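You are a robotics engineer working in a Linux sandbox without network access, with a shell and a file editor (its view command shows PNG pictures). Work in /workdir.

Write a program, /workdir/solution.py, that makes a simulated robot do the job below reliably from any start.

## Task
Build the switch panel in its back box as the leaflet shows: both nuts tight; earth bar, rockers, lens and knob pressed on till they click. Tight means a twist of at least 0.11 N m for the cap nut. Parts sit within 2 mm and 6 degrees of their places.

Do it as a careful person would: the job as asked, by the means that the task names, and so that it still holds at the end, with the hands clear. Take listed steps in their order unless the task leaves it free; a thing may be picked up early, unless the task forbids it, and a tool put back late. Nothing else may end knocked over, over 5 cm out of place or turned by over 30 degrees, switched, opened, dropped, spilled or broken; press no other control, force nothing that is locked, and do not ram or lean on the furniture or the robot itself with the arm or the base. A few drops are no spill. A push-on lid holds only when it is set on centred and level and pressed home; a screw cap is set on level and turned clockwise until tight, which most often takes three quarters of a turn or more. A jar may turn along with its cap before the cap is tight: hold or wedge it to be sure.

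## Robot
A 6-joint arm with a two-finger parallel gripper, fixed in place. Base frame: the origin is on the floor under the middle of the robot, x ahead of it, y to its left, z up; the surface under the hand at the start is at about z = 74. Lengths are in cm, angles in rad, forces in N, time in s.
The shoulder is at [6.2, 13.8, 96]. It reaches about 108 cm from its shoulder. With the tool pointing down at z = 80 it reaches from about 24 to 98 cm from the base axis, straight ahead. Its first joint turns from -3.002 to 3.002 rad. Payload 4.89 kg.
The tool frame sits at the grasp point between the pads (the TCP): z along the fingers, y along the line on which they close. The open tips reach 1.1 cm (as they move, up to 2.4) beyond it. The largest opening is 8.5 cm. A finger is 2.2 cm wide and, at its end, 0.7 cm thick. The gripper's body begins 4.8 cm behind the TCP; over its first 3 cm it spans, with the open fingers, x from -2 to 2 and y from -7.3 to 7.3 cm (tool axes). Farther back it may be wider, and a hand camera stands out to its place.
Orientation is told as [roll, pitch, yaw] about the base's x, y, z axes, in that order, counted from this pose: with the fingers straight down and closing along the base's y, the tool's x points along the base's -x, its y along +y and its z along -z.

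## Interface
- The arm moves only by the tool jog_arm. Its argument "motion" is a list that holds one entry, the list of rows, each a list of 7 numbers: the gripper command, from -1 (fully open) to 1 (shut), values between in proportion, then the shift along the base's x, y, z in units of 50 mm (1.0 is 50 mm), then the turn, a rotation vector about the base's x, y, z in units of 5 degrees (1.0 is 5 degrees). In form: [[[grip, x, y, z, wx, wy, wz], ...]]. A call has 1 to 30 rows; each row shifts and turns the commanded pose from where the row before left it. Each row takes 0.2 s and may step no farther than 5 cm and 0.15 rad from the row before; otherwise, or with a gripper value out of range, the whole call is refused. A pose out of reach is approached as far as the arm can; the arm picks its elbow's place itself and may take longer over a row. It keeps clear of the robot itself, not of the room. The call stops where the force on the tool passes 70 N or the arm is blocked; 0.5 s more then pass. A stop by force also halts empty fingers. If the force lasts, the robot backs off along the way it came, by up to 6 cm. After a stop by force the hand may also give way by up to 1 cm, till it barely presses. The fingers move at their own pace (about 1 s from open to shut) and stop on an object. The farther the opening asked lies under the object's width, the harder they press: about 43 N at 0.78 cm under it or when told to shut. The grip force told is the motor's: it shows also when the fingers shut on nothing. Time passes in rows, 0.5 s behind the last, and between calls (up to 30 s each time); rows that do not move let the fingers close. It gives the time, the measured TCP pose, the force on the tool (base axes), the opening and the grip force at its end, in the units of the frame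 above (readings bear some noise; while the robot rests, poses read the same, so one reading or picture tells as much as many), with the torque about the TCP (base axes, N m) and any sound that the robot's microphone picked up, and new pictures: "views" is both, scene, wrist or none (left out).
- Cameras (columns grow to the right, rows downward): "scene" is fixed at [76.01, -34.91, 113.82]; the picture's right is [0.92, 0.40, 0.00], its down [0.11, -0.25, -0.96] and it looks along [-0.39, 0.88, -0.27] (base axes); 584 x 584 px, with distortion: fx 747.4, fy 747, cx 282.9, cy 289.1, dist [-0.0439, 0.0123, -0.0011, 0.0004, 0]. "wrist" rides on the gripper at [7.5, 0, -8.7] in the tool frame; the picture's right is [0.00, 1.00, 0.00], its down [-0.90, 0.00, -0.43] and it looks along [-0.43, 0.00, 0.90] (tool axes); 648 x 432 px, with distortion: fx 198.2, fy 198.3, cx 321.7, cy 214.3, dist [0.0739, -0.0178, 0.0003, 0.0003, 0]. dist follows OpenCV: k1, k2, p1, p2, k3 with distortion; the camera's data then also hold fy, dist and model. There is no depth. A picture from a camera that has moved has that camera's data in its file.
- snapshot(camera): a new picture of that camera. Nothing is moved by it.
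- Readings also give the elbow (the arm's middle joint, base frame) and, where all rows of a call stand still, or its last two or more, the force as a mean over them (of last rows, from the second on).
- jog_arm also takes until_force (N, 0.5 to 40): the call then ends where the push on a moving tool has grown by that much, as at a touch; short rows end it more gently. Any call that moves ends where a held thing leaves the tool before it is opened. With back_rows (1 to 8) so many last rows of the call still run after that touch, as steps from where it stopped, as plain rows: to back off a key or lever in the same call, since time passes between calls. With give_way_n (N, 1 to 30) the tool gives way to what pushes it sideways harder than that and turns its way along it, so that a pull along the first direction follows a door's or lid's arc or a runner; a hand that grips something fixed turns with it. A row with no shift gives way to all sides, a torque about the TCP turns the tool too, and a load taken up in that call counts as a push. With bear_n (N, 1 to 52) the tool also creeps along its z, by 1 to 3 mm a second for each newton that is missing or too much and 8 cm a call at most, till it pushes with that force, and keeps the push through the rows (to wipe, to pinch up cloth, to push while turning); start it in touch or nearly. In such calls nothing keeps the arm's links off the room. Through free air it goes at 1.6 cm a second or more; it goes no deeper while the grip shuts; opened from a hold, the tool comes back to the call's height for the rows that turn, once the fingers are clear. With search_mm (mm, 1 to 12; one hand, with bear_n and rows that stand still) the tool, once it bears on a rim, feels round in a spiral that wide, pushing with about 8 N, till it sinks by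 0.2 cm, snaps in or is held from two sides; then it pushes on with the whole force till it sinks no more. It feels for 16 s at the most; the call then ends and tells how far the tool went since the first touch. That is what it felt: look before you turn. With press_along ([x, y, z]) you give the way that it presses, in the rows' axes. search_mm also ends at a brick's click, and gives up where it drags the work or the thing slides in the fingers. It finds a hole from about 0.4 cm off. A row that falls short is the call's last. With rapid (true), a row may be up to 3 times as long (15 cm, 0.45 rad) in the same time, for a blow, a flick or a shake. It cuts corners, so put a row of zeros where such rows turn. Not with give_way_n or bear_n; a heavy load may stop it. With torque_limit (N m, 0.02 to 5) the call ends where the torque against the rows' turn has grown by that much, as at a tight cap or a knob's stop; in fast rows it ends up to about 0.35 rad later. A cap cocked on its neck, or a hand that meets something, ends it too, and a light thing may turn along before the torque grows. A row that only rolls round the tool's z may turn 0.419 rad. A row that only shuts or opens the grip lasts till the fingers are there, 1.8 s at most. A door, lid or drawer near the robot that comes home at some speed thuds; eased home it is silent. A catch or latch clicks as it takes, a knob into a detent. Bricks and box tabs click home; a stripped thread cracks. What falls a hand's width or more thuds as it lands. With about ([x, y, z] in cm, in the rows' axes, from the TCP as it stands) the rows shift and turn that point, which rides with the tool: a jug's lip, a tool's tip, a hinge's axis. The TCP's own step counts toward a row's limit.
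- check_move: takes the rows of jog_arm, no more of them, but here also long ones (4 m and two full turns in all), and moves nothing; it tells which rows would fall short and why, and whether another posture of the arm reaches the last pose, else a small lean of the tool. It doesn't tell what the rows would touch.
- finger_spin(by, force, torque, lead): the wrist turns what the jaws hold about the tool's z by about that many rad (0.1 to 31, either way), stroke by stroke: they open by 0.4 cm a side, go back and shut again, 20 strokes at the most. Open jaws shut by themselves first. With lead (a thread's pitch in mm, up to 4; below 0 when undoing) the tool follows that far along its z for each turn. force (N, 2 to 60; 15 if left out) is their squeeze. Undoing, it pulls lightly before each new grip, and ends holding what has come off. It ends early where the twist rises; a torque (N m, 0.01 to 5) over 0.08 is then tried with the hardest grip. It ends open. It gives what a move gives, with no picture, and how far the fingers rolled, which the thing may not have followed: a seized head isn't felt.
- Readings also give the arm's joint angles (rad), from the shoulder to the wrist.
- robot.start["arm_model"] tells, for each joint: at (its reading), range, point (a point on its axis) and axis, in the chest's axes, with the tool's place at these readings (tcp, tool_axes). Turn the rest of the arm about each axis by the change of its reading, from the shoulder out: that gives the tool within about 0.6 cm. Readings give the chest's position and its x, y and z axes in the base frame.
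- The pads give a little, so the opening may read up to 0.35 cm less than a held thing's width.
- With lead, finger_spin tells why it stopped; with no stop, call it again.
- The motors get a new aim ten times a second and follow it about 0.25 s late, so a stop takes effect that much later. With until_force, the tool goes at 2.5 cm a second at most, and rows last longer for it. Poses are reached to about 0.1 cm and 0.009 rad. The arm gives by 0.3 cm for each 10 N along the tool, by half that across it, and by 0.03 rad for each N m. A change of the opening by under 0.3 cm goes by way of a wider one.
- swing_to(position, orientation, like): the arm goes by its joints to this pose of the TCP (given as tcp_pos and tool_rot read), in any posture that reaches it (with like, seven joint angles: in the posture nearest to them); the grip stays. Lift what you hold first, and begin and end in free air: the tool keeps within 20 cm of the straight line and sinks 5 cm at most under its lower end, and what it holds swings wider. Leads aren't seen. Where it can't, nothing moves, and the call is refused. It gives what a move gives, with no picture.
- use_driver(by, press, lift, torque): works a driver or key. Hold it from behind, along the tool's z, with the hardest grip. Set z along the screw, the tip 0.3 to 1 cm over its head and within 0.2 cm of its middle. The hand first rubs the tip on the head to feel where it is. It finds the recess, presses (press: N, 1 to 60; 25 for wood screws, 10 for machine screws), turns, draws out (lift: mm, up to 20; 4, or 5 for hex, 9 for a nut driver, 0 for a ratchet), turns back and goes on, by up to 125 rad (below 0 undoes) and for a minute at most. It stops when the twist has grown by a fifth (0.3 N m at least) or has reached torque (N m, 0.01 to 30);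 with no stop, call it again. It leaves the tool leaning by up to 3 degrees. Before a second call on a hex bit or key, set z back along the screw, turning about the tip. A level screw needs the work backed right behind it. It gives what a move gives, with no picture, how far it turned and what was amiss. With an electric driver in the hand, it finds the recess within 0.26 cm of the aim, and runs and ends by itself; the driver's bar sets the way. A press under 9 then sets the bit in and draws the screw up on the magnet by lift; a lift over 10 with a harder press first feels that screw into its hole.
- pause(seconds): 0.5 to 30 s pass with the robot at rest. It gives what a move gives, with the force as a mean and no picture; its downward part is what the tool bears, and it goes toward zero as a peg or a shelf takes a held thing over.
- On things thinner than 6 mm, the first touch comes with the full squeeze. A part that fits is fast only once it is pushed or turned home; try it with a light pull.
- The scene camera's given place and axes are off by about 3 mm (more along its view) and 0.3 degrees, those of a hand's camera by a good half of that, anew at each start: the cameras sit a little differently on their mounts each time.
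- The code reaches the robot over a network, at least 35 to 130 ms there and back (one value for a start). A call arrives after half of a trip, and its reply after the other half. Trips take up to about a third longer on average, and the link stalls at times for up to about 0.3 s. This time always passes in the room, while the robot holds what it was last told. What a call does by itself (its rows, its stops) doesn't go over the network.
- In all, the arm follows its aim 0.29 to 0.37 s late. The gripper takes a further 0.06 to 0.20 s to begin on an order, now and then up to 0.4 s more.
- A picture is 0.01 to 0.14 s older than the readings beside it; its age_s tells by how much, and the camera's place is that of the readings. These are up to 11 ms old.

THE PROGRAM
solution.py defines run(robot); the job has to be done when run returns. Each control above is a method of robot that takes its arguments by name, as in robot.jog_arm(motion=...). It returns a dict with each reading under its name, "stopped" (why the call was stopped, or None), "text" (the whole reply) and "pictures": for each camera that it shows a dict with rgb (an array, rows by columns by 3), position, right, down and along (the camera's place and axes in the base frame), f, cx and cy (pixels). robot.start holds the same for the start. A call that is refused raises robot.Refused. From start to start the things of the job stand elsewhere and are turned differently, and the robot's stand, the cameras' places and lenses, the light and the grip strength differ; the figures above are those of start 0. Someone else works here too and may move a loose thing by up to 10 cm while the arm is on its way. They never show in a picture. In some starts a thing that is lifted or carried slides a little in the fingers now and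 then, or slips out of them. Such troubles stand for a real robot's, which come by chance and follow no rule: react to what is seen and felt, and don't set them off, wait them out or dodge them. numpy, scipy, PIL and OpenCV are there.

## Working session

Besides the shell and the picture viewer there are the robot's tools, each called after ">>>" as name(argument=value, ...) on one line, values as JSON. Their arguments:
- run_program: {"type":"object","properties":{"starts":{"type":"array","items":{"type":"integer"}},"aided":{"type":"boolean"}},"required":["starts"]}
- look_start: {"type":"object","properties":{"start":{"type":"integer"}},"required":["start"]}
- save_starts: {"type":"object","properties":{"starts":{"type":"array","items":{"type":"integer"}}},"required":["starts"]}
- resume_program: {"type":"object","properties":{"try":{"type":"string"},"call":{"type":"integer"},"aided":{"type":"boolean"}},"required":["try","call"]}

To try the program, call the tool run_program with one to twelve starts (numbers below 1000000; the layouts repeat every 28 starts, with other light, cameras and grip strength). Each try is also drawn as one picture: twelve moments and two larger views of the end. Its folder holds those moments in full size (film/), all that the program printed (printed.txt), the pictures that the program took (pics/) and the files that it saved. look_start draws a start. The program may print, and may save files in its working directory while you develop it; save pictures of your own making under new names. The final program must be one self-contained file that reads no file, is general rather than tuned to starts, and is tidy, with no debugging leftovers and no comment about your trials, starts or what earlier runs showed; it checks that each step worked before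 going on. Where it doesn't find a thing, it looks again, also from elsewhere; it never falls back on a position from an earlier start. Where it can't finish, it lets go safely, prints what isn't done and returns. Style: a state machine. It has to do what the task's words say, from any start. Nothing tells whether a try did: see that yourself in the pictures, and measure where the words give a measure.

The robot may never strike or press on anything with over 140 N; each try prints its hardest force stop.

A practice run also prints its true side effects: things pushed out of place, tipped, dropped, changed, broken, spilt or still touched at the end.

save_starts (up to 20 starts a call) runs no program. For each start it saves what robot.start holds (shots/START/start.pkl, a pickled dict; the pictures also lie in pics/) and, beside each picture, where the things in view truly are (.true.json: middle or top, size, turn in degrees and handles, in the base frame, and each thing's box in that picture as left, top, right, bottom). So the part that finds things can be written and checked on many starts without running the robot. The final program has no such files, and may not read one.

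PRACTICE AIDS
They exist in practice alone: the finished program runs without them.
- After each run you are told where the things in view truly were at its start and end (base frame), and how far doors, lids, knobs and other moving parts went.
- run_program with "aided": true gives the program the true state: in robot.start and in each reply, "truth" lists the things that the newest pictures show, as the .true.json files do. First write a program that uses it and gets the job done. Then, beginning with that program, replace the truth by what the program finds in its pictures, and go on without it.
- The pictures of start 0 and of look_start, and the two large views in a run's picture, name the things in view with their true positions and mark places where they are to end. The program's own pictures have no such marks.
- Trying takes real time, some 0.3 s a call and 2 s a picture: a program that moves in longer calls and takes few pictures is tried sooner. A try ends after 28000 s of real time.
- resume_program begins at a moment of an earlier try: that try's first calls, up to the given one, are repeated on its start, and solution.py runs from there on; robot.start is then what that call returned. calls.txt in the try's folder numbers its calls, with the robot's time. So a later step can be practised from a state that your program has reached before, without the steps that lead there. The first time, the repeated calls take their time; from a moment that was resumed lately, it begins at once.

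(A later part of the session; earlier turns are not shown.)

```bash
cd /workdir; cat src/d_find.py
```

```text
# ---------------------------------------------------------------- finding things

def visible(points, view, things):
    """Which of the points a view shows, past the hand and these things."""
    shown = view.shows(points)
    for thing in things:
        back = inverse(thing.pose)
        shown &= ~thing.kind.shape.hides(apply(back, points), apply(back, view.eye), 0.03)
    return shown


def edge_misses(shape, pose, view, reach, others):
    """The shape's edge points in a view, their normals there, and how far off the picture's edges are."""
    points, tangents = shape.edges(apply(inverse(pose), view.eye))
    world = apply(pose, points)
    shown = visible(world, view, others)
    if shown.sum() < 5:
        return None
    world = world[shown]
    pixels = view.project(world)
    way = view.project(apply(pose, (points + 0.01 * tangents)[shown])) - pixels
    normals = way[:, ::-1] * (1, -1) / np.linalg.norm(way, axis=1, keepdims=True).clip(1e-9)
    span = max(1.3, reach * view.focal[0] / np.linalg.norm(pose[:3, 3] - view.eye))
    return (world, pixels, normals, span) + view.edge_offsets(pixels, normals, span)


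def fit_edges(shape, pose, views, free=(0, 1, 5), reaches=(0.3, 0.2, 0.12, 0.06, 0.06), others=(), calibrate=False):
    """Moves a pose, and if asked the camera's mount, until the shape's edges lie on those of the pictures.

    Returns the pose and the share of its edge points that lie on an edge.
    """
    small, support = 1e-4, 0.0
    steps = np.eye(6) * small
    stiffness = np.array([1, 1, 1, 3, 3, 3.0])
    damping = np.diag(np.r_[stiffness[list(free)], 4 * stiffness if calibrate else []])
    for reach in reaches:
        rows, misses, weights, scales = [], [], [], []
        for view in views:
            found = edge_misses(shape, pose, view, reach, others)
            if found is None:
                continue
            world, pixels, normals, span, offsets, strength = found
            moved = [view.project(apply(pose @ nudge(steps[k]) @ inverse(pose), world)) for k in free]
            if calibrate:
                moved += [view.project(world, view.pose @ nudge(step)) for step in steps]
            rows.append(np.stack([((there - pixels) * normals).sum(1) / small for there in moved], 1))
            misses.append(offsets)
            weights.append(np.where(strength > 4, strength.clip(None, 30) / 30, 0))
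            scales.append(np.full(len(offsets), max(0.3, span / 5)))
        if not rows:
            return pose, 0.0
        rows, misses, weights, scales = map(np.concatenate, (rows, misses, weights, scales))
        weights = weights * (abs(rows).max(1) < 1e4)
        trust = weights
        for _ in range(8):
            change = np.linalg.solve(rows.T @ (rows * trust[:, None]) + damping, rows.T @ (misses * trust))
            left = misses - rows @ change
            trust = weights / (1 + (left / scales) ** 2)
        step = np.zeros(6)
        step[list(free)] = change[:len(free)]
        pose = pose @ nudge(step)
        if calibrate:
            for view in views:
                view.pose = view.pose @ nudge(change[len(free):])
        support = np.mean((abs(left) < 0.6) & (weights > 0))
    return pose, support


class Chart:
    """A level grid of cells around a pose, onto which pictures are laid."""

    def __init__(self, pose, half_x, half_y, cell=0.2):
        self.pose, self.cell = pose, cell
        self.x, self.y = np.meshgrid(np.arange(-half_x, half_x, cell), np.arange(-half_y, half_y, cell))
        self.allowed = True     # the cells in which things are sought

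    def points(self, z):
        return apply(self.pose, np.dstack([self.x, self.y, np.full(self.x.shape, z)]))

    def colour(self, views, names, z, known=(), bare=False):
        """The share of these colours at a height, steep and near views first, and where any view sees.

        Known things are left out and, with bare, so is all that is seen against the floor.
        """
        points = self.points(z)
        coarse = points[1::3, 1::3]
        total, weights = np.zeros(self.x.shape), np.zeros(self.x.shape)
        for view in views:
            way = view.eye - coarse
            shown = view.shows(coarse.reshape(-1, 3)).reshape(coarse.shape[:2])
            weight = shown * way[..., 2] ** 2 / (way ** 2).sum(2) ** 2
            if weight.any():
                pixels = view.project(points)
                weight = cv2.resize(weight, self.x.shape[::-1], interpolation=cv2.INTER_NEAREST) * (pixels.min(2) > 0)
                weight *= 1 - sample(view.covered_by(known) | (view.floor & bare), pixels, cv2.INTER_NEAREST)
                total += weight * sample(view.colour(*names), pixels)
                weights += weight
        return (total / (weights + 1e-12)).astype(np.float32), (weights > 0).astype(np.float32)

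    def mean(self, image, outer, inner, yaw, rounded=False):
        """The image's mean between two rectangles or circles around each cell."""
        count = int(np.hypot(*outer) / self.cell) + 1
        x, y = np.meshgrid(*[np.arange(-count, count + 1) * self.cell] * 2)
        x, y = abs(x * np.cos(yaw) + y * np.sin(yaw)), abs(y * np.cos(yaw) - x * np.sin(yaw))

        def within(half):
            depth = half[0] - np.hypot(x, y) if rounded else np.minimum(half[0] - x, half[1] - y)
            return (depth / self.cell + 0.5).clip(0, 1) * (half[0] > 0)

        kernel = within(outer) - within(inner)
        return cv2.filter2D(image, -1, (kernel / kernel.sum()).astype(np.float32), borderType=cv2.BORDER_CONSTANT)

    def silhouette(self, hulls, eye, z):
        """The cells at a height that solids cover as the eye sees them."""
        back, mask = inverse(self.pose), np.zeros(self.x.shape, np.uint8)
        eye = apply(back, eye)
        for points in hulls:
            points = apply(back, points)
            points += (eye - points) * (z - points[:, 2:]) / (eye[2] - points[:, 2:])
            cells = (points[:, :2] - (self.x[0, 0], self.y[0, 0])) / self.cell
            cv2.fillConvexPoly(mask, cv2.convexHull((8 * cells).round().astype(np.int32)), 1, shift=3)
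        return mask.astype(np.float32)

    def peaks(self, scores, yaws, least, count, spacing):
        """The best poses, with their scores, from one image of scores for each yaw."""
        best, which = np.max(scores, 0) * self.allowed, np.argmax(scores, 0)
        found = []
        while len(found) < count and best.max() > least:
            cell = np.unravel_index(best.argmax(), best.shape)
            found.append((self.pose @ flat(self.x[cell], self.y[cell], 0, yaws[which[cell]]), float(best[cell])))
            best[np.hypot(self.x - self.x[cell], self.y - self.y[cell]) < spacing] = -1
        return found


def box_guesses(view, pose, half_x, half_y):
    """Likely poses of the box: a dark top on a wooden base that stands on the bench."""
    chart = Chart(pose, half_x, half_y, 0.4)
    dark, wood, bench = (chart.colour([view], names, z)[0]
                         for names, z in ((('black',), 4.0), (('wood', 'brass'), 1.0), (('bench',), 0.0)))
    yaws = np.arange(0, np.pi, 0.06)
    scores = [chart.mean(dark, (10.4, 2.7), (0, 0), yaw) * chart.mean(wood, (12.5, 4.1), (10.9, 3.1), yaw)
              * (chart.mean(bench, (14.5, 6), (13, 4.6), yaw) + 0.2) for yaw in yaws]
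    return chart.peaks(scores, yaws, 0.03, 2, 12)


def top_guesses(kind, views, chart, known, count):
    """Likely poses of a kind, from the colour and size of its top face."""
    half, height = np.array(kind.face[:2]), kind.face[2]
    colour, seen = chart.colour(views, kind.colours, height, known)
    yaws = [0.0] if kind.round else np.linspace(0, np.pi, int(8 + 4 * half.max()), endpoint=False)
    scores = []
    for yaw in yaws:
        face, ring = (half - 0.08, kind.hole, yaw, kind.round), (half + 0.8, half + 0.2, yaw, kind.round)
        scores.append(chart.mean(colour, *face) / chart.mean(seen, *face).clip(0.7)
                      - chart.mean(colour, *ring) / chart.mean(seen, *ring).clip(0.3))
    return chart.peaks(scores, yaws, 0.2, count, 1.5 * half.min() + 0.5)


def match_outline(kind, pose, views, known):
    """The poses near a guess that put a part's outline best on what is not bench, best first."""
    half = np.array(kind.face[:2])
    body = apply(kind.shape.pose, kind.shape.points[::max(1, len(kind.shape.points) // 70)])
    body = body - np.c_[0.06 * np.sign(body[:, :2]), np.zeros(len(body))]
    angle = np.linspace(0, 2 * np.pi, 24, endpoint=False)
    rim = np.c_[np.cos(angle), np.sin(angle)]
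    if not kind.round:
        rim /= abs(rim).max(1, keepdims=True)
    face, ring = (np.c_[rim * (half + grown), np.full(len(rim), kind.face[2])] for grown in (-0.15, 0.25))
    shifts = np.stack(np.meshgrid(*[np.arange(-1.05, 1.1, 0.15)] * 2, [0.0]), -1).reshape(-1, 1, 3)
    turns = [0.0] if kind.round else np.arange(-7, 8) * 0.13 / max(1, half.max() / 2) ** 1.3
    scores = np.zeros((len(turns), len(shifts)))
    for view in views:
        covered = view.covered_by(known) > 0
        solid = np.where(covered | view.floor, 0.6, 1 - view.colour('bench'))
        top = np.where(covered, 0.5, view.colour(*kind.colours))
        solid, top = (cv2.GaussianBlur(image.astype(np.float32), (0, 0), 1) for image in (solid, top))
        for points, image, weight in ((body, solid, 0.0 if kind is NUT else 2.0), (face, top, 1.0), (ring, top, -0.5)):
            shown = view.shows(apply(pose, points))
            if shown.any():
                for row, yaw in enumerate(turns):
                    pixels = view.project(apply(pose @ flat(0, 0, 0, yaw), points[shown]) + shifts)
                    scores[row] += weight * sample(image, pixels).sum(1) / len(points)
    return [flat(*shifts[scores[row].argmax(), 0]) @ pose @ flat(0, 0, 0, turns[row])
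            for row in np.argsort(-scores.max(1))[:3]]


def likeness(thing, views, known):
    """How well the pictures show the part's colour on its top face, and the bench round about it."""
    kind, half = thing.kind, np.array(thing.kind.face[:2])
    chart = Chart(thing.pose, *(half + 1.8), 0.1)
    x, y = abs(chart.x), abs(chart.y)
    out = np.hypot(x, y) - half[0] if kind.round else np.maximum(x - half[0], y - half[1])

    def share(cells, names, z, hidden, bare=True):
        colour, seen = chart.colour(views, names, z, hidden, bare)
        return colour[cells].sum() / max(seen[cells].sum(), 0.2 * cells.sum())

    face = share((out < -0.1) & ((x > kind.hole[0]) | (y > kind.hole[1])), kind.colours, kind.face[2], known, False)
    spill = share((out > 0.25) & (out < 0.9), kind.colours, kind.face[2], known + [thing])
    bench = share((out > 0.4) & (out < 1.8), ('bench',), 0.0, known + [thing])
    return max(0.0, face - spill) * np.clip((bench - 0.25) / 0.4, 0, 1)


def best_views(views, thing, count=3):
    """The nearest and steepest of the views that show a thing."""
    middle = apply(thing.pose, [(0, 0, thing.kind.face[2])])
    return sorted((view for view in views if view.shows(middle)[0]),
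                  key=lambda view: np.sum((view.eye - middle) ** 2) / (view.eye[2] - TABLE))[:count]


def refit(kind, pose, views, known):
    """A part on the bench fitted from a pose close to it, with a score for how well the pictures show it."""
    others = [thing for thing in known if apart(thing.pose, pose) < 24]
    pose, support = fit_edges(kind.shape, pose, views, kind.freedom, others=others)
    return Thing(kind, pose, support * likeness(Thing(kind, pose), views, others))


def find(kind, views, chart, known, count):
    """Parts of a kind on the chart, best first; known things are left out of the pictures."""
    found = []
    for guess, _ in top_guesses(kind, views, chart, known, count):
        near = best_views(views, Thing(kind, guess))
        fits = [refit(kind, pose, near, known) for pose in match_outline(kind, guess, near, known)]
        found.append(max(fits, key=lambda thing: thing.score))
    found.sort(key=lambda thing: -thing.score)
    return [thing for rank, thing in enumerate(found)
            if all(apart(thing.pose, better.pose) > 1.6 * min(kind.face[:2]) for better in found[:rank])]


class Closeup:
    """Pictures of one spot, for telling how a part lies there."""

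    def __init__(self, kind, spot, views, known, reach=1.5):
        self.kind, self.reach = kind.upright, reach
        self.known = [thing for thing in known if apart(thing.pose, spot) < 24]
        self.half, self.z = int(7.5 * np.linalg.norm(np.ptp(self.kind.shape.extent(), axis=0))), self.kind.height / 2
        self.chart = Chart(flat(*spot[:3, 3]), *[0.1 * self.half + reach] * 2, 0.1)
        self.views, self.layers = [], []
        for view in views:
            bench, seen = self.chart.colour([view], ('bench',), self.z, self.known)
            seen *= 1 - sample(view.beyond, view.project(self.chart.points(self.z)))
            if view.shows(apply(spot, [self.z * UP]))[0]:
                colour = self.chart.colour([view], kind.colours, self.z)[0]
                self.views.append(view)
                self.layers.append(((1 - bench) * seen, seen, colour * seen))

    def masks(self, kind, pose):
        lowest = 0.8 * kind.height if self.kind is NUT else 0.0     # a nut's sides mirror the bench
        hulls = [apply(pose, np.maximum(points, (-np.inf, -np.inf, lowest))) for points in kind.shape.hulls()]
        return [self.chart.silhouette(hulls, view.eye, self.z) for view in self.views]

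    def guesses(self, kind):
        """The poses that lay a silhouette best over what is not bench."""
        yaws = [0.0] if kind.round else np.arange(0, kind.period - 0.01, np.pi / 18)
        edge = int(round(self.reach / 0.1))
        inner = np.s_[edge:edge + 2 * self.half + 1]
        scores = np.array([sum(cv2.matchTemplate(2 * solid - seen, mask[inner, inner], cv2.TM_CCORR)
                               for mask, (solid, seen, _) in zip(self.masks(kind, pose), self.layers))
                           for pose in (self.chart.pose @ flat(0, 0, 0, yaw) for yaw in yaws)])
        best = scores.max((1, 2))
        peaks = [at for at in np.argsort(-best) if best[at] >= max(best[at - 1], best[(at + 1) % len(yaws)])]
        shifts = [0.1 * np.array(np.unravel_index(score.argmax(), score.shape)[::-1]) - self.reach for score in scores]
        return [self.chart.pose @ flat(*shifts[at], 0, yaws[at]) for at in peaks[:4]]

    def fit(self, kind, pose):
        """The part fitted from a pose, scored by its edges, its silhouette and its colour."""
        pose, support = fit_edges(kind.shape, pose, self.views, kind.freedom, (0.25, 0.15, 0.1, 0.06), self.known)
        shared = joined = coloured = 0.0
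        for mask, (solid, seen, colour) in zip(self.masks(kind, pose), self.layers):
            shared += (mask * solid).sum()
            joined += (mask * seen + (cv2.dilate(mask, np.ones((15, 15))) - mask) * solid).sum()
            coloured += (mask * colour).sum()
        score = support * (shared / max(joined, 1)) ** 2 * min(1.0, 2.5 * coloured / max(shared, 1))
        return Thing(kind, pose, score * (1.6 if self.kind is NUT else 1.0))

    def detail(self, thing):
        """A weight that favours the rest which explains more of the pictures."""
        if self.kind is BAR:
            return 0.3 + self.brass(thing)
        edges = sum(len(thing.kind.shape.edges(apply(inverse(thing.pose), view.eye))[0]) for view in self.views)
        return edges ** 0.3 * (0.5 if thing.kind is NUT and self.streaks(thing) > 0.045 else 1.0)

    def streaks(self, thing):
        """How uneven the brightness is over the middle of a top face; a nut's knurled side is, its top is not."""
        points = Chart(thing.pose, 0.3, 0.3, 0.06).points(thing.kind.height)
        patches = [np.log(sample(view.image[..., 1], view.project(points)) + 4) for view in self.views]
        return np.median([np.std(patch - cv2.GaussianBlur(patch, (0, 0), 3)) for patch in patches])

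    def brass(self, thing):
        """The share of the bar's strip that shows as such."""
        top = thing.pose @ thing.kind.shape.pose
        strip = apply(top, skin([block(3.0, 0.2, BAR.height, BAR.height)], 0.2))
        brass, weights = 0.35 * 0.05, 0.05
        for view in self.views:
            eye = apply(inverse(top), view.eye) - BAR.height * UP
            weight = max(0.0, eye[2] / np.linalg.norm(eye) - 0.15) * view.shows(strip)
            brass += np.mean(weight * (1 - sample(view.colour('green', 'bench'), view.project(strip)[None])[0]))
            weights += np.mean(weight)
        return brass / weights

    def recognise(self, expected=None):
        """The part in the rest that suits the pictures best, or None; in doubt it lies as expected."""
        def merit(thing):
            foreseen = expected and thing.kind is expected.kind and abs(turned(expected, thing)) < 0.6
            return thing.score * self.detail(thing) * (1.1 if foreseen else 1.0)

        kinds = [self.kind] + lying(self.kind) if self.views else []
        return max((self.fit(kind, pose) for kind in kinds for pose in self.guesses(kind)), key=merit, default=None)


def carve(kind, views, points, known):
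    """Which of the points show a part's colour from all sides that see them, and not by a known thing alone."""
    alike = [thing for thing in known if thing.kind is not BOX and set(thing.kind.colours) & set(kind.colours)]
    gaps = np.ones((11, 11) if kind in (BAR, OUTLET, DIMMER, LAMP, NUT) else (3, 3))
    coloured, news = [], np.zeros(len(points), bool)
    for view in views:
        mask = cv2.morphologyEx(np.uint8(view.colour(*kind.colours) > 0.4), cv2.MORPH_OPEN, np.ones((2, 2)))
        mask = cv2.dilate(cv2.morphologyEx(mask, cv2.MORPH_CLOSE, gaps), np.ones((3, 3)))
        cells = tuple(view.project(points).round().astype(int).clip(0, np.array(mask.shape[::-1]) - 1).T[::-1])
        coloured.append(mask[cells] > 0)
        news |= coloured[-1] & ((view.covered_by(alike, 0.2) | view.beyond)[cells] == 0)
    kept = np.flatnonzero(news & (np.sum(coloured, 0) >= 2))
    seen = np.array([visible(points[kept], view, known) for view in views])
    coloured = np.array(coloured)[:, kept]
    return np.isin(np.arange(len(points)), kept[(seen.sum(0) >= 2) & ~(seen & ~coloured).any(0)])


def lump(kind, views, spot, known, bench):
    """A part near a spot that lies anyhow, on the bench or on other things; or None."""
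    size = np.sort(np.ptp(kind.shape.extent(), axis=0))
    chart = Chart(flat(*spot[:2, 3], TABLE), *[8 + size[2] / 2] * 2, 0.2)
    space = np.stack([chart.points(z) for z in np.arange(0.1, 11, 0.2)])
    solid = bench.above(known, space)
    solid[solid] = carve(kind, views, space[solid], known)
    core = ndimage.distance_transform_edt(solid, 0.2) > min(0.3 * size[0], 0.65)
    labels = ndimage.label(core)[0]
    for label in np.argsort(-np.bincount(labels[core], minlength=1))[:3]:
        points = space[solid & (ndimage.distance_transform_edt(labels != label, 0.2) < 0.45 * size[0])]
        if len(points) * 0.2 ** 3 < 0.15 * size.prod():
            break
        middle, sides, angle = cv2.minAreaRect(points[:, :2].astype(np.float32))
        low, level, high = points[:, 2].min() - 0.1, points[:, 2].mean(), points[:, 2].max() + 0.1
        yaw = np.radians(angle + 90 * (sides[0] < sides[1]))
        if not kind.rests:
            return leaning(kind, flat(*middle, level, yaw), views, known)
        if 0.5 * size[2] < max(sides) < np.linalg.norm(size) + 1.2 and min(sides) < np.hypot(*size[:2]) + 1.2:
            face = (max(sides) / 2 - 0.2, max(min(sides) / 2 - 0.2, 0.4), high - low)
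            vague = replace(kind, shape=Shape().solid(*face[:2], 0.0, face[2]), face=face, round=False,
                            width=2 * face[1], tips=level - low, righted=kind, vague=True)
            return Thing(vague, flat(*middle, low, yaw))
    return None


def leaning(kind, middle, views, known):
    """A plate that need not lie level, fitted from a guess of its middle; or None."""
    starts = [middle @ nudge((0, 0, z, roll, 0, 0)) for z in (-1.2, -0.4) for roll in (0, -0.3, 0.3, -0.6, 0.6)]
    pose, support = max((fit_edges(kind.shape, start, views, range(6), (0.8, 0.6, 0.4, 0.25, 0.12, 0.06, 0.06), known)
                         for start in starts), key=lambda fit: fit[1])
    plate = Thing(replace(kind, righted=kind, vague=True), pose, support)
    if plate.top < kind.height + 0.3:
        plate = Thing(kind, flat(*pose[:2, 3], TABLE, heading(pose)), support)
    return plate if support > 0.4 else None


def turned(before, after):
    """How far a part has plainly turned on the bench."""
    return 0.0 if before.kind.round else wrap(heading(after.pose) - heading(before.pose), before.kind.period)


def facing_robot(pose):
    """The box's pose with its y pointing away from the robot."""
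    return pose if pose[:2, 1] @ pose[:2, 3] > 0 else pose @ flat(0, 0, 0, np.pi)
```

```bash
cd /workdir; cat src/e_plan.py; cat hook.py; cat build.sh; cat tmp/dropper4.py; cat tmp/ed.py
```

```text
# ---------------------------------------------------------------- room to move

WALL = 99.0


class Bench:
    """The bench around the box: where its top is, and how high other things stand on and by it."""
    HALF = np.array([64.0, 44.0])
    COARSE, FINE = 0.4, 0.1

    def __init__(self, box, views, things, barred):
        self.back = inverse(box)
        self.barred = barred        # tool poses that the arm did not get to
        chart = Chart(box, *self.HALF, self.COARSE)
        top = np.max([chart.colour([view], ('bench',), 0.0, things)[0] for view in views], 0) > 0.5
        under = self._stamp(np.zeros(top.shape, np.float32), self.COARSE, things, 0.9, whole=True) > 0
        top = cv2.morphologyEx((top | under).astype(np.uint8), cv2.MORPH_OPEN, np.ones((3, 3), np.uint8))
        top = cv2.morphologyEx(top, cv2.MORPH_CLOSE, np.ones((3, 3), np.uint8))
        labels = cv2.connectedComponents(top, connectivity=4)[1]
        self.top = labels == np.bincount(labels[top > 0]).argmax()
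        whole = cv2.morphologyEx(self.top.astype(np.uint8), cv2.MORPH_CLOSE, np.ones((25, 25)))
        self.whole = cv2.blur(whole.astype(np.float32), (5, 5))     # with what stands on it, fading at its edges
        self.inside = cv2.distanceTransform(self.top.astype(np.uint8), cv2.DIST_L2, 3) * self.COARSE

        # What breaks the top is a low thing, unless it joins what stands at the back: then it is the
        # foot of a board that leans back, such as the leaflet. Where there is no top at all is a wall.
        behind_edge = np.logical_or.accumulate(self.top)
        labels = cv2.connectedComponents((behind_edge & ~self.top).astype(np.uint8))[1]
        board = np.logical_or.accumulate(np.isin(labels, labels[-1]) & (labels > 0))
        heights = np.where(board, 1.9 * self.COARSE * board.cumsum(0), 3.0 * (labels > 0)).astype(np.float32)
        heights = cv2.dilate(cv2.morphologyEx(heights, cv2.MORPH_CLOSE, np.ones((1, 15))), np.ones((1, 3)))
        heights[np.flatnonzero(self.top.sum(1) * self.COARSE > 6)[-1] - 1:] = WALL
        wall = self.top.sum(0) * self.COARSE < 10
        self.front = chart.y[np.median(self.top.argmax(0)[~wall]).astype(int), 0]
        self.ends = chart.x[0, ~wall][[0, -1]]
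        heights[:, np.convolve(wall, np.ones(7), 'same') > 0] = WALL
        # Things may stand out from a wall in front of the bench, where no picture shows it.
        heights[(chart.y < self.front - 5) & (np.convolve(wall, np.ones(41), 'same') > 0)] = WALL
        self.fixed = cv2.resize(heights, None, fx=4, fy=4, interpolation=cv2.INTER_NEAREST)

    def _cells(self, points, cell):
        return (apply(self.back, points)[..., :2] + self.HALF) / cell

    def _stamp(self, heights, cell, things, margin, whole=False):
        slabs = []
        for thing in things:
            for low, high in [thing.kind.shape.extent()] if whole else thing.kind.shape.bounds():
                points = apply(thing.pose, corners(low - margin, high + margin))
                slabs.append((points[:, 2].max() - margin - TABLE, points))
        for height, points in slabs:
            cells = cv2.convexHull(self._cells(points, cell).round().astype(np.int32))[:, 0]
            (left, top), (right, bottom) = cells.min(0).clip(0), cells.max(0) + 1
            window = heights[top:bottom, left:right]
            if window.size:
                np.maximum(window, cv2.fillConvexPoly(np.zeros_like(window), cells - (left, top), height), out=window)
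        return heights

    def heights(self, things, margin):
        """The map of heights with these things on it, each grown sideways by the margin."""
        return self._stamp(self.fixed.copy(), self.FINE, things, margin)

    def _read(self, image, points, cell):
        cells = self._cells(points, cell).round().astype(int).clip(0, np.array(image.shape[::-1]) - 1)
        return image[cells[..., 1], cells[..., 0]]

    def overlap(self, heights, points):
        """By how much points would have to rise to clear the map."""
        return (self._read(heights, points, self.FINE) + TABLE - points[:, 2]).max()

    def above(self, things, points):
        """Which of the points lie over the free top, and higher than these things."""
        heights = self._read(self.heights(things, 0.1), points, self.FINE)
        return (self.room(points) > 0.5) & (points[..., 2] > TABLE + heights)

    def room(self, points):
        """How far each point is from the nearest edge of the free top."""
        return self._read(self.inside, points, self.COARSE)

    def chart(self, *extent):
        """A chart for seeking things on the bench alone."""
        chart = Chart(*extent)
        chart.allowed = self._read(self.whole, chart.points(0), self.COARSE) > 0.1
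        return chart

    def mark(self, view):
        ground = view.ground()
        view.floor = np.uint8(apply(self.back, ground)[..., 1] < self.front + 0.3)
        view.beyond = np.uint8(self._read(self.whole, ground, self.COARSE) < 0.7)
        return view

    def allows(self, tool, rise, spare):
        """Whether the arm can take a tool pose, and rise from it."""
        return (reachable(tool, spare) and reachable(raised(tool, rise), spare) and not
                any(apart(tool, bar) < 4 and np.linalg.norm(turn_between(tool, bar)) < 0.4 for bar in self.barred))

    def route(self, start, goal, points, things, gap, floor, hub):
        """Tool poses that rise and pass over everything by the gap, until they are over the goal; or None."""
        heights = self.heights(things, 1.2)
        heights = np.where(heights < WALL, heights, cv2.erode(heights, np.ones((11, 11))))
        if apart(start, goal) > 2:      # a loose part may have been moved into the way
            heights = np.maximum(heights, floor)
        keep, take = start[:3, :3], goal[:3, :3]
        detours = [frame(goal[:3, 3], keep)], [frame(start[:3, 3], take)], [frame(hub, keep), frame(hub, take)]
        for stops in ([], *detours):
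            path = [start]
            for stop in stops + [goal]:
                path += way(path[-1], stop)
            lifts = np.array([max(0.0, self.overlap(heights, with_wrist(pose, points)) + gap) for pose in path])
            order = np.arange(len(path))
            lifts = (lifts - 1.2 * (abs(order - order[:, None]) - 1).clip(0)).max(1)
            path = [raised(pose, lift) for pose, lift in zip(path, lifts)]
            if lifts.max() < 16 and all(reachable(pose, -0.4) for pose in path):
                return way(start, path[0], 1.0) + path[:1] + path
        return None


class Use(Enum):
    FIT = auto()
    MOVE = auto()
    RIGHT = auto()


@dataclass
class Hold:
    """A way to hold a part: a point on it, the turn of the fingers from its y, their height and their tilt."""
    use: Use
    width: float
    tips: float
    x: float = 0.0
    y: float = 0.0
    yaw: float = 0.0
    tilt: float = 0.0
    slack: float = 0.0      # by how much the part may turn out to be narrower

    @property
    def least(self):
        return round(max(0.0, self.width - self.slack), 1)

    def tool(self, part):
        pose = tool_pose((self.x, self.y, self.tips + 1.1 * abs(np.sin(self.tilt))), self.yaw, self.tilt)
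        pose[:3, 3] += pose[:3, 2] * (np.array([0.4, 0.4, 0.0]) - tip_length(self.width))
        return part @ pose


def useful_holds(kind):
    """Holds from which an upright part can be fitted, or a lying one turned toward upright."""
    yaws = np.arange(24) * np.pi / 12 if kind.round else (0.0, np.pi)
    if kind.vague:
        return []
    if not kind.lean:
        return [Hold(Use.FIT, kind.width, kind.tips, yaw=yaw) for yaw in yaws]
    swing, tips = kind.lean - kind.righted.lean, max(0.15, kind.height / 2 - 1.1)
    return [Hold(Use.RIGHT, kind.width, tips, yaw=side + flip, tilt=share * swing)
            for side in (yaws if kind.period == np.pi else (0.0,)) for flip, share in ((0, -0.55), (np.pi, 0.45))]


def moving_holds(kind, tilt):
    """Holds that are good enough to move a part to a better place."""
    slack = 1.6 if kind.vague else 0.9 if kind.lean else 0.0
    if kind.round:
        spots = [(kind.width, 0.2, aside * np.cos(yaw), aside * np.sin(yaw), yaw)
                 for yaw in np.arange(12) * np.pi / 12 for aside in (0, -0.5, 0.5)]
    elif kind.upright in (GRID, COVER):
        end = 2.84 if kind.upright is COVER else 3.08       # from the opening to the plate's end
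        spots = [(kind.width, x, 0, 0) for x in (0, -3, 3, -6, 6)]
        spots += [(end, side * (kind.face[0] - end / 2), 0, np.pi / 2) for side in (-1, 1)]
        if kind.upright is COVER:
            spots += [(0.9, x, y, 0) for x in (0, -4, 4) for y in (-2.44, 2.44)]
        levels, slack = ((0.15, 0.3), 0.6) if kind.vague else ((0.15,), 0.0)
        spots = [(width, tips, *rest) for tips in levels for width, *rest in spots if abs(tilt) < 0.3]
    else:
        half_x, half_y, height = kind.face
        if kind.vague:
            levels, yaws = np.unique((kind.tips + np.arange(-1.4, 0.3, 0.4)).clip(0.15)), (0, -0.25, 0.25)
        else:
            levels, yaws = [2.15 if height > 3 and not kind.lean else 0.2], (0,)
        spots = [spot for tips, yaw, share in product(levels, yaws, (0, -0.6, 0.6)) for spot in (
            (kind.width, tips, share * half_x, 0, yaw), (2 * half_x, tips, 0, share * half_y, yaw + np.pi / 2))]
    return [Hold(Use.MOVE, round(width, 1), tips, x, y, yaw + flip, tilt, slack)
            for width, tips, x, y, yaw in spots for flip in (0, np.pi) if width < OPEN - 0.2]


def hover_height(kind, hold):
    return max(2.5, kind.face[2] + 2.2 - hold.tips)


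def choose_hold(bench, part, others, holds, margins, spare=0.0):
    """The hold with the most room around it and the opening to go down with, or None."""
    def cost(hold, tool):
        askew = 0.0 if part.kind.round else abs(wrap(hold.yaw, np.pi / 2))
        return abs(posture(tool)[2]) + 4 * np.hypot(hold.x, hold.y) + 12 * askew + 8 * hold.tips * part.kind.vague

    tools = [(hold, hold.tool(part.pose)) for hold in holds]
    tools = sorted(((hold, tool) for hold, tool in tools if bench.allows(tool, hover_height(part.kind, hold), spare)),
                   key=lambda pair: cost(*pair))
    for margin in margins if tools else ():
        heights = bench.heights(others, margin)
        for play in (1.6, 0.8):
            for hold, tool in tools:
                opening = round(min(hold.width + play, OPEN), 1)
                if bench.overlap(heights, with_wrist(tool, hand_points(hold.least, hold.width, opening))) < -0.05:
                    return hold, opening
    return None


def choose_moving_hold(bench, part, others):
    for margins, tilt in product(((1.0, 0.5), (0.2,)), (0.0, 0.26, 0.52, 0.78)):
        holds = moving_holds(part.kind, tilt) + (moving_holds(part.kind, -tilt) if tilt else [])
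        choice = choose_hold(bench, part, others, holds, margins, spare=0.5)
        if choice:
            return choice
    return None


def parking_place(bench, part, tool, width, others, shunned):
    """The nearest free pose on the bench for the held part from which it can be taken up again to some use."""
    grip = inverse(part.pose) @ tool
    outline = skin(part.kind.shape.bounds(), 0.6)
    later = part.kind.upright if part.kind.vague else part.kind
    hand, holds = hand_points(width, round(width + 1.2, 1)), useful_holds(later)
    grip = raised(grip, max(0.0, -apply(grip, hand)[:, 2].min()) + 0.3)     # the fingers may touch down first
    level = flat(*part.pose[:2, 3], TABLE, heading(tool) - heading(grip))
    steps = sorted(product(np.arange(-44, 45, 2.0), repeat=2), key=lambda step: np.hypot(*step))
    for space, edge, useful in ((2.5, 7.0, True), (1.0, 4.0, True), (0.8, 0.0, False)):
        heights = bench.heights(others, space + part.kind.vague)
        for step, yaw in product(steps, np.array([0, 1, -1, 2, -2, 3, -3, 4]) * np.pi / 4):
            place = flat(*step) @ level @ flat(0, 0, 0, yaw)
            if (apply(bench.back, place[:3, 3])[1] > bench.front + edge
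                    and bench.room(apply(place, outline)).min() > space + 1
                    and bench.overlap(heights, apply(place, outline)) < 0.05
                    and all(apart(place, thing.pose) > 7 + thing.kind.face[0] + part.kind.face[0] for thing in shunned)
                    and bench.allows(place @ grip, 5, 3)
                    and bench.overlap(heights, with_wrist(place @ grip, hand)) < 0
                    and (not useful or choose_hold(bench, Thing(later, place), others, holds, (1.0,), 3))):
                return place
    return None


# ---- development hooks
import pickle, time, traceback
np.set_printoptions(suppress=True, linewidth=200)
LOG = []
def _d(a, b):
    d = inverse(a) @ b
    return '%s %s' % (d[:3, 3].round(2), np.degrees(Rotation.from_matrix(d[:3, :3]).as_rotvec()).round(1))
def _lie(k):
    up = next((u for u in LEAFLET if u.name == k.name), None)
    return lying(up).index(k) if up and k in lying(up) else None
class Spy:
    def __init__(s, rb): s.rb = rb; s.start = rb.start; s.Refused = rb.Refused; s.n = 0; s.truth = None
    def __getattr__(s, k):
        f = getattr(s.rb, k)
        def g(**kw):
            r = f(**kw); s.n += 1
            if r.get('truth'): s.truth = r['truth']
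            h = [l for l in r['text'].splitlines() if l.startswith('heard')]
            st = r['stopped'] if r['stopped'] and 'as much as was asked' not in r['stopped'] else ''
            if st or h: print('   [%d] %s F%s w%.2f %s' % (s.n, st.split(';')[0][:110], r['ft_force'], r['width'], h))
            return r
        return g
class Dev(Job):
    def __init__(s, robot):
        super().__init__(robot); look = s.arm.look
        def spy():
            v = look()
            LOG.append(dict(n=robot.n, state=s.now, tool=v.tool, width=v.width, mount=s.arm.mount, held=s.held, truth=robot.truth,
                            tint=s.arm.tint, lie=s.part and _lie(s.part.kind), lies=[_lie(t.kind) for t in s.around()], part=s.part and (s.part.kind.name, s.part.pose), box=s.box.pose, slot=s.steps[0][1] if s.steps else None,
                            known=[(t.kind.name, t.pose) for t in s.around()]))
            return v
        s.arm.look = spy
        for st in State:
            n = st.name.lower()
            if hasattr(s, n): setattr(s, n, s.wrap(n, getattr(s, n)))
    def wrap(s, n, f):
        def g():
            s.now = n; r = f()
            if n == 'survey':
                print('box', s.box.pose[:3, 3].round(2), np.degrees(heading(s.box.pose)).round(2), 'mount', _d(np.eye(4), s.arm.mount), [(t.kind.name[:3], round(float(t.score), 2)) for t in s.loose])
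            if n == 'choose' and r is State.APPROACH:
                h = s.hold; print('[%d] t%.0f %s @%s %s' % (s.robot.n, s.arm.reply['t'], s.part.kind.name, apply(s.bench.back, s.part.pose[:3, 3])[:2].round(1), 'fit' if h.use is Use.FIT else '%s w%.1f tilt %.2f' % (h.use.name, h.width, h.tilt)), s.opening)
            elif (n, r.name) not in (('approach', 'GRASP'), ('grasp', 'CARRY'), ('carry', 'INSERT'), ('insert', 'TIGHTEN'), ('tighten', 'RELEASE'), ('grasp', 'PARK'), ('park', 'CHOOSE'), ('choose', 'EXAMINE'), ('examine', 'CHOOSE'), ('insert', 'RELEASE'), ('release', 'CHOOSE')): print('  [%d] %s -> %s' % (s.robot.n, n, r.name))
            return r
        return g
    def note(s, word):
        if word == 'gripped': s.now = 'gripped'; s.arm.look(); return
        if s.held is None: print('   ' + word + (s.truth_line() if word.startswith('examined') else '')); return
        print('   %s left %.2f off %s F%s' % (word, s.height_left(), (inverse(s.place(0)) @ s.arm.pose @ s.held)[:2, 3].round(2), s.arm.reply['ft_force']))
    def truth_line(s):
        n = s.part.kind.name; c = s.part.pose[:3, 3]
        T = [t for t in s.robot.truth or [] if t['name'] == {'dimmer': 'dimmer module', 'lamp': 'lamp module', 'switch': 'switch module', 'outlet': 'outlet module', 'lens': 'lamp lens', 'knob': 'dimmer knob', 'grid': 'module grid', 'cover': 'cover plate'}.get(n, n)]
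        if not T: return ' no truth'
        t = min(T, key=lambda t: np.linalg.norm(t['centre'] - c)); return ' | true tilt %s at %s d %.1f' % (t['tilt'], apply(inverse(s.box.pose), t['centre']).round(1), np.linalg.norm((t['centre'] - c)[:2]))
    def crowded(s, v):
        c = super().crowded(v)
        if c > .05: print('   crowded %.2f' % c)
        return c
    def lost(s):
        t = s.arm.reply['t']; print('   LOST at', (inverse(s.box.pose) @ s.arm.pose @ (np.eye(4) if s.held is None else s.held))[:3, 3].round(1), 'from', apply(inverse(s.box.pose), s.part.pose[:3, 3]).round(1))
        return super().lost()
def run(robot):
    t = time.time(); spy = Spy(robot)
    try: globals().get('Trial', Dev)(spy).run()
    except Exception: traceback.print_exc(); print(traceback.format_exc())
    pickle.dump(LOG, open('log.pkl', 'wb'))
    print(' ' * 2400)
    print('calls', spy.n, 'real %.0f' % (time.time() - t), 'cpu %.0f' % time.process_time())
#!/bin/bash
cd /workdir; cat src/[a-z]_*.py > sol.py; cat sol.py hook.py > solution.py
python3 - <<'PY'
import re
s=open('sol.py').read()
s=s.replace("    def note(self, word):\n        pass\n\n","")
s=re.sub(r"^ *self\.note\(.*\n","",s,flags=re.M)
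open('final.py','w').write(s)
PY

class Trial(Dev):
    todo = None
    def carry(s):
        if s.todo is None:
            s.rng = np.random.default_rng(int(s.overview.image.sum())); w = np.array([.5, .4, .5, .5, .5, .5, .5, .7, .6, .8, .8, .6, .6, .6, 1, 1])
            s.todo = list(s.rng.choice(16, 3, replace=False, p=w / w.sum()))
        step = 16 - len(s.steps)
        if step in s.todo:
            s.todo.remove(step); arm = s.arm; kind = s.part.kind
            goal = s.fitting_tool(max(kind.entry, 4.2) + 1.0); back = arm.aim[:3, 3] - goal[:3, 3]; back[2] = 0
            d = max(0, s.rng.uniform(-4, 3)); off = back / np.linalg.norm(back) * d
            yaw = s.rng.uniform(-.1, .1) * d; low = 7.5 if step < 2 else 7.1 + (step > 5) * 1.0
            goal = frame(goal[:3, 3] + off + UP * max(s.rng.uniform(0, .8), min(d, 1) * (low - max(kind.entry, 4.2) - 1.0)), turn(UP * yaw) @ goal[:3, :3])
            if s.travel(goal) and s.holding():
                print('DROP', kind.name, 'd %.1f' % d); arm.grip(s.hold.width + 1.5)
            return s.lost()
        return super().carry()
    def note(s, word):
        if word.startswith('lump'): print('   ' + word + s.truth_line()); return
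        super().note(word)
def sub(path, old, new):
    path='/workdir/'+path; s=open(path).read(); assert s.count(old)==1, (path, s.count(old), old); open(path,'w').write(s.replace(old,new))
def span(path, first, last, new):
    """replace from `first` up to (not including) `last`"""
    path='/workdir/'+path; s=open(path).read(); assert s.count(first)==1,(first,s.count(first)); a=s.index(first); b=s.index(last,a+1) if last else len(s); open(path,'w').write(s[:a]+new+s[b:])
```

```bash
cd /workdir; grep -n "finger_spin" runs/026_start228/calls.txt; sed -n 330,400p runs/026_start228/calls.txt | tr '\n' ';'; cat src/c_view.py
```

```text
316:316 798.0 s finger_spin
318:318 861.4 s finger_spin
320:320 915.2 s finger_spin
342:342 978.1 s finger_spin
330 939.4 s jog_arm;331 939.5 s snapshot;332 941.6 s jog_arm;333 945.2 s jog_arm;334 946.4 s jog_arm;335 946.6 s snapshot;336 949.0 s jog_arm;337 953.1 s jog_arm;338 954.9 s jog_arm;339 955.0 s snapshot;340 956.6 s jog_arm;341 958.8 s jog_arm;342 978.1 s finger_spin;343 980.3 s jog_arm;344 982.2 s jog_arm;345 984.2 s jog_arm;346 987.8 s jog_arm;347 989.7 s jog_arm;348 991.9 s jog_arm;349 994.1 s jog_arm;350 996.6 s jog_arm;351 998.2 s jog_arm;352 998.4 s snapshot;353 1002.2 s jog_arm;354 1003.4 s jog_arm;355 1003.6 s snapshot;356 1005.9 s jog_arm;357 1008.8 s jog_arm;358 1010.8 s jog_arm;359 1014.9 s jog_arm;360 1016.5 s jog_arm;361 1019.0 s jog_arm;362 1019.1 s snapshot;363 1023.3 s jog_arm;364 1024.9 s jog_arm;365 1025.0 s snapshot;366 1029.2 s jog_arm;367 1030.8 s jog_arm;368 1030.9 s snapshot;369 1031.3 s snapshot;370 1043.9 s jog_arm;371 1045.3 s jog_arm;372 1047.0 s jog_arm;373 1047.1 s snapshot;374 1051.2 s jog_arm;375 1052.9 s jog_arm;376 1053.1 s snapshot;377 1057.3 s jog_arm;378 1058.9 s jog_arm;379 1059.0 s snapshot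;380 1063.2 s jog_arm;381 1064.8 s jog_arm;382 1064.9 s snapshot;383 1074.5 s jog_arm;384 1076.1 s jog_arm;385 1076.3 s snapshot;386 1080.2 s jog_arm;387 1081.8 s jog_arm;388 1082.0 s snapshot;389 1085.9 s jog_arm;390 1087.5 s jog_arm;391 1087.7 s snapshot;392 1091.4 s jog_arm;393 1093.0 s jog_arm;394 1093.2 s snapshot;395 1097.2 s jog_arm;396 1098.8 s jog_arm;397 1099.0 s snapshot;398 1103.0 s jog_arm;399 1104.6 s jog_arm;400 1104.8 s snapshot;
# ---------------------------------------------------------------- pictures

# Log brightness, log red/green and log blue/green against the bench top, then the spread of
# the brightness and that of the tint.
COLOURS = {
    'bench': (-0.10, 0.00, 0.00, 0.35, 0.06),
    'white': (0.48, 0.21, -0.17, 0.16, 0.06),
    'cream': (0.25, 0.26, -0.31, 0.25, 0.05),
    'grey': (-0.10, 0.18, -0.16, 0.22, 0.06),
    'black': (-1.10, 0.19, -0.12, 0.40, 0.09),
    'blue': (-0.45, -0.11, 0.32, 0.40, 0.11),
    'orange': (-0.30, 0.80, -0.85, 0.40, 0.17),
    'red': (-1.00, 1.45, -0.20, 0.50, 0.33),
    'green': (-0.35, -0.25, -0.45, 0.40, 0.18),
    'brass': (0.15, 0.22, -0.70, 0.30, 0.14),
    'wood': (-0.15, 0.52, -0.55, 0.35, 0.11),
}


def sample(image, pixels, how=cv2.INTER_LINEAR):
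    """The image's values at a two-dimensional array of pixel positions."""
    return cv2.remap(image, pixels.astype(np.float32), None, how)


class View:
    """A picture with its camera.

    The mount corrects the camera's given pose. The tint is that of the bench in this camera's pictures, if known.
    """

    def __init__(self, picture, tool=None, width=OPEN, mount=np.eye(4), tint=None):
        self.image = np.asarray(picture['rgb'], np.float32)[..., :3]
        axes = Rotation.from_matrix(np.array([picture[axis] for axis in ('right', 'down', 'along')], float).T)
        self.given = frame(picture['position'], axes.as_matrix())
        self.pose = self.given @ mount
        self.focal = np.array([picture['f'], picture.get('fy', picture['f'])], float)
        self.centre = np.array([picture['cx'], picture['cy']], float) - 0.5
        self.distortion = np.array(picture.get('dist', np.zeros(5)), float)
        self.tool, self.width, self.tint = tool, width, tint
        # Where the background is the floor, and where it is anything but the bench's top.
        self.floor = self.beyond = np.zeros(self.image.shape[:2], np.uint8)
        self._colours = None

    @property
    def eye(self):
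        return self.pose[:3, 3]

    def project(self, points, pose=None):
        """Pixel positions of points; those far outside the field of view get a position off the picture."""
        local = apply(inverse(self.pose if pose is None else pose), points)
        depth = np.maximum(local[..., 2], 1e-3)
        x, y = local[..., 0] / depth, local[..., 1] / depth
        square = x * x + y * y
        k1, k2, p1, p2, k3 = self.distortion
        gain = 1 + square * (k1 + square * (k2 + square * k3))
        bent = np.stack([x * gain + 2 * p1 * x * y + p2 * (square + 2 * x * x),
                         y * gain + 2 * p2 * x * y + p1 * (square + 2 * y * y)], -1)
        return np.where(square[..., None] < 3.2, bent * self.focal + self.centre, -100.0)

    def ground(self):
        """For each pixel, the point that it looks at in the plane of the bench's top."""
        size = self.image.shape[1::-1]
        pixels = np.dstack(np.meshgrid(*[np.arange(1.5, count, 4) for count in size]))
        rays = cv2.undistortPoints(((pixels - self.centre) / self.focal).reshape(-1, 1, 2), np.eye(3), self.distortion)
        rays = np.c_[rays[:, 0], np.ones(len(rays))] @ self.pose[:3, :3].T
        points = self.eye + rays * (TABLE - self.eye[2]) / rays[:, 2:].clip(None, -0.01)
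        return cv2.resize(points.reshape(*pixels.shape[:2], 3), size)

    def shows(self, points):
        """Which of the points are in the picture and not behind the hand."""
        pixels = self.project(points)
        shown = ((pixels > 4) & (pixels < np.array(self.image.shape[1::-1]) - 5)).all(1)
        if self.tool is not None:
            back = inverse(self.tool)
            shown[shown] = ~crosses(finger_blocks(self.width), apply(back, points[shown]), apply(back, self.eye), 0.12)
        return shown

    def colour(self, *names):
        """For each pixel, the chance that it has one of these colours."""
        if self._colours is None:
            self._colours = self._sort_colours()
        return sum(self._colours[name].astype(np.float32) for name in names) / 255

    def _bench_tint(self, warm, cool):
        """The commonest tint near the known one; with none known, the bluest of the common tints is the bench's."""
        counts = cv2.GaussianBlur(np.histogram2d(warm, cool, 100, [[-0.5, 0.5]] * 2)[0], (0, 0), 2.5)
        tints = np.mgrid[-0.495:0.5:0.01, -0.495:0.5:0.01].transpose(1, 2, 0)
        if self.tint is None:
            common = tints[(counts == cv2.dilate(counts, np.ones((9, 9)))) & (counts >= 0.07 * counts.max())]
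            self.tint = common[np.argmax(common[:, 1] - common[:, 0])]
        near = np.linalg.norm(tints - self.tint, axis=2) < 0.09
        return tints[near][counts[near].argmax()].astype(np.float32)

    def _sort_colours(self):
        red, green, blue = np.log(cv2.GaussianBlur(self.image, (0, 0), 0.6) + 4).transpose(2, 0, 1)
        warm, cool = red - green, blue - green
        tint = self._bench_tint(warm[green > 3.9], cool[green > 3.9])
        warm, cool = warm - tint[0], cool - tint[1]
        bench = ((np.hypot(warm, cool) < 0.06) & (green > 3.7)).astype(np.float32)
        if not bench.any():
            return {name: np.zeros(green.shape, np.uint8) for name in COLOURS}

        def spread(image):
            return cv2.resize(cv2.GaussianBlur(cv2.resize(image, (40, 30), interpolation=cv2.INTER_AREA), (0, 0), 3),
                              image.shape[::-1])

        bright = green - (spread(green * bench) + 0.02 * np.median(green[bench > 0])) / (spread(bench) + 0.02)
        glare = self.image.min(2) > 230
        bright[glare], warm[glare], cool[glare] = COLOURS['white'][:3]
        distance = np.array([((bright - level) / light) ** 2 + ((warm - a) ** 2 + (cool - b) ** 2) / tint ** 2
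                             for level, a, b, light, tint in COLOURS.values()], np.float32)
        chance = np.exp(-0.5 * (distance - distance.min(0).clip(None, 16)).clip(None, 60))
        chance *= 255 / chance.sum(0).clip(1)
        return dict(zip(COLOURS, chance.astype(np.uint8)))

    def covered_by(self, things, margin=0.1):
        """A mask of the pixels that these things take up."""
        mask = np.zeros(self.image.shape[:2], np.uint8)
        for thing in things:
            for low, high in thing.kind.shape.bounds():
                cuts = np.linspace(low[0] - margin, high[0] + margin, 2 + int((high[0] - low[0]) / 5))
                for ends in zip(cuts, cuts[1:]):
                    corners = [(x, y, z) for x in ends for y in (low[1] - margin, high[1] + margin)
                               for z in (low[2], high[2])]
                    pixels = self.project(apply(thing.pose, corners))
                    if pixels.min() > -100:
                        cv2.fillConvexPoly(mask, cv2.convexHull(pixels.round().astype(np.int32)), 1)
        return mask

    def edge_offsets(self, pixels, normals, reach):
        """How far along each normal the nearest clear edge lies, and how strong it is."""
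        steps = np.arange(-reach - 1, reach + 1.01, 0.25)
        across = pixels[:, None] + steps[None, :, None] * normals[:, None]
        along = (normals[:, ::-1] * (-1, 1))[:, None]
        profile = sum(sample(self.image, across + side * along, cv2.INTER_CUBIC) for side in (-1, 0, 1)) / 3
        slope = np.linalg.norm(profile[:, 4:] - profile[:, :-4], axis=2)
        steps, middle = steps[3:-3], slope[:, 1:-1]
        peaks = np.where((middle >= slope[:, :-2]) & (middle > slope[:, 2:]), middle * np.exp(-(steps / reach) ** 2), 0)
        best, rows = peaks.argmax(1), np.arange(len(pixels))
        before, top, after = (slope[rows, best + k] for k in range(3))
        shift = 0.125 * (before - after) / np.minimum(before - 2 * top + after, -1e-6)
        return steps[best] + shift.clip(-0.25, 0.25), np.where(peaks.max(1) > 0, top, 0)
```

```bash
cd /workdir; cat > solution.py <<'EOF'
def run(robot):
    print(robot.start['text'])
    r = robot.snapshot(camera='wrist')
    for t in r.get('truth') or []:
        if 'nut' in t['name'] or 'cover' in t['name']: print(t)
    r = robot.snapshot(camera='scene')
    for t in r.get('truth') or []:
        if 'nut' in t['name'] or 'cover' in t['name']: print(t)
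EOF
```

```text
(no output)
```

>>> resume_program(try="026_start228", call=341, aided=true)

```text
start 228: the program ran to its end; ended at 800 s after 2 calls; force stops 2, the hardest at 83 N; side effects: none; picture: runs/027_start228/film.png
truly, at the start (base frame, cm): module grid middle [33.8, 48.3, 74.4], turned -49.0 degrees; lamp module middle [26.0, 86.5, 76.1], turned -83.0 degrees; switch module middle [35.0, 77.2, 75.7], turned -84.0 degrees; switch module middle [21.3, 57.3, 75.7], turned -144.0 degrees; switch module middle [14.1, 67.1, 75.7], turned 26.0 degrees; dimmer module middle [12.9, 78.8, 76.2], turned 2.0 degrees; outlet module middle [5.3, 75.3, 75.7], turned 63.0 degrees; cover plate middle [45.5, 65.7, 74.4], turned -47.0 degrees; earth bar middle [56.6, 51.5, 74.7], turned 145.0 degrees; cap nut middle [49.2, 47.4, 74.8], turned -57.0 degrees; cap nut middle [36.2, 35.7, 74.8], turned -170.0 degrees; rocker middle [21.7, 49.9, 74.7], turned 76.0 degrees; rocker middle [60.0, 38.4, 74.7], turned -162.0 degrees; rocker middle [70.2, 43.1, 74.7], turned 81.0 degrees; lamp lens middle [47.9, 52.4, 74.6], turned 124.0 degrees; dimmer knob middle [67.5, 60.5, 74.7], turned -129.0 degrees
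truly, at the end (base frame, cm): module grid middle [37.2, 63.2, 79.2], turned -30.0 degrees; lamp module middle [26.0, 86.5, 76.1], turned -83.0 degrees; switch module middle [33.3, 77.2, 75.7], turned -82.0 degrees; switch module middle [21.3, 57.3, 75.7], turned -144.0 degrees; switch module middle [14.1, 67.1, 75.7], turned 26.0 degrees; dimmer module middle [12.9, 78.8, 76.2], turned 2.0 degrees; outlet module middle [5.3, 75.3, 75.7], turned 63.0 degrees; cover plate middle [45.5, 65.7, 74.4], turned -47.0 degrees; earth bar middle [37.2, 63.2, 76.3], turned -31.0 degrees; cap nut middle [49.2, 47.4, 74.8], turned -57.0 degrees; cap nut middle [36.2, 35.7, 74.8], turned -170.0 degrees; rocker middle [21.7, 49.9, 74.7], turned 76.0 degrees; rocker middle [60.0, 38.4, 74.7], turned -162.0 degrees; rocker middle [70.2, 43.1, 74.7], turned 81.0 degrees; lamp lens middle [47.9, 52.4, 74.6], turned 124.0 degrees; dimmer knob middle [67.5, 60.5, 74.7], turned -129.0 degrees
t: 799.1
tcp_pos: [68.35, 61.55, 92.48]
tool_rot: [-0.051, -0.071, 2.192]
ft_force: [0.5, 0.5, -0.5]
wrist_torque: [-0.03, -0.02, 0.04]
width: 0.02
grasp_force: 22.1
joint angles: [0.606, 1.009, 0.0, 0.627, 1.686, 1.497, -1.583]
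elbow: [34.99, 21.03, 118.58]
joints allow a turn about the tool's z of: [4.538, -1.396]
chest position: [0.01, -0.0, 96.01]
chest axes: [[1.0, 0.0, 0.0], [0.0, 1.0, 0.0], [0.0, 0.0, 1.0]]
stops so far: 2, the hardest at 83 N
{'name': 'cover plate', 'centre': [45.5, 65.7, 74.4], 'size': [21.4, 5.8, 0.8], 'yaw': -47.0, 'tilt': 0, 'foot_top_z': [74.0, 74.8]}
{'name': 'cap nut', 'centre': [49.2, 47.4, 74.8], 'size': [1.5, 1.5, 1.6], 'yaw': -57.0, 'tilt': 0, 'foot_top_z': [74.0, 75.6]}
{'name': 'cap nut', 'centre': [36.2, 35.7, 74.8], 'size': [1.5, 1.5, 1.6], 'yaw': -170.0, 'tilt': 0, 'foot_top_z': [74.0, 75.6]}
{'name': 'cover plate', 'centre': [45.5, 65.7, 74.4], 'size': [21.4, 5.8, 0.8], 'yaw': -47.0, 'tilt': 0, 'foot_top_z': [74.0, 74.8]}
{'name': 'cap nut', 'centre': [49.2, 47.4, 74.8], 'size': [1.5, 1.5, 1.6], 'yaw': -57.0, 'tilt': 0, 'foot_top_z': [74.0, 75.6]}
{'name': 'cap nut', 'centre': [36.2, 35.7, 74.8], 'size': [1.5, 1.5, 1.6], 'yaw': -170.0, 'tilt': 0, 'foot_top_z': [74.0, 75.6]}
```

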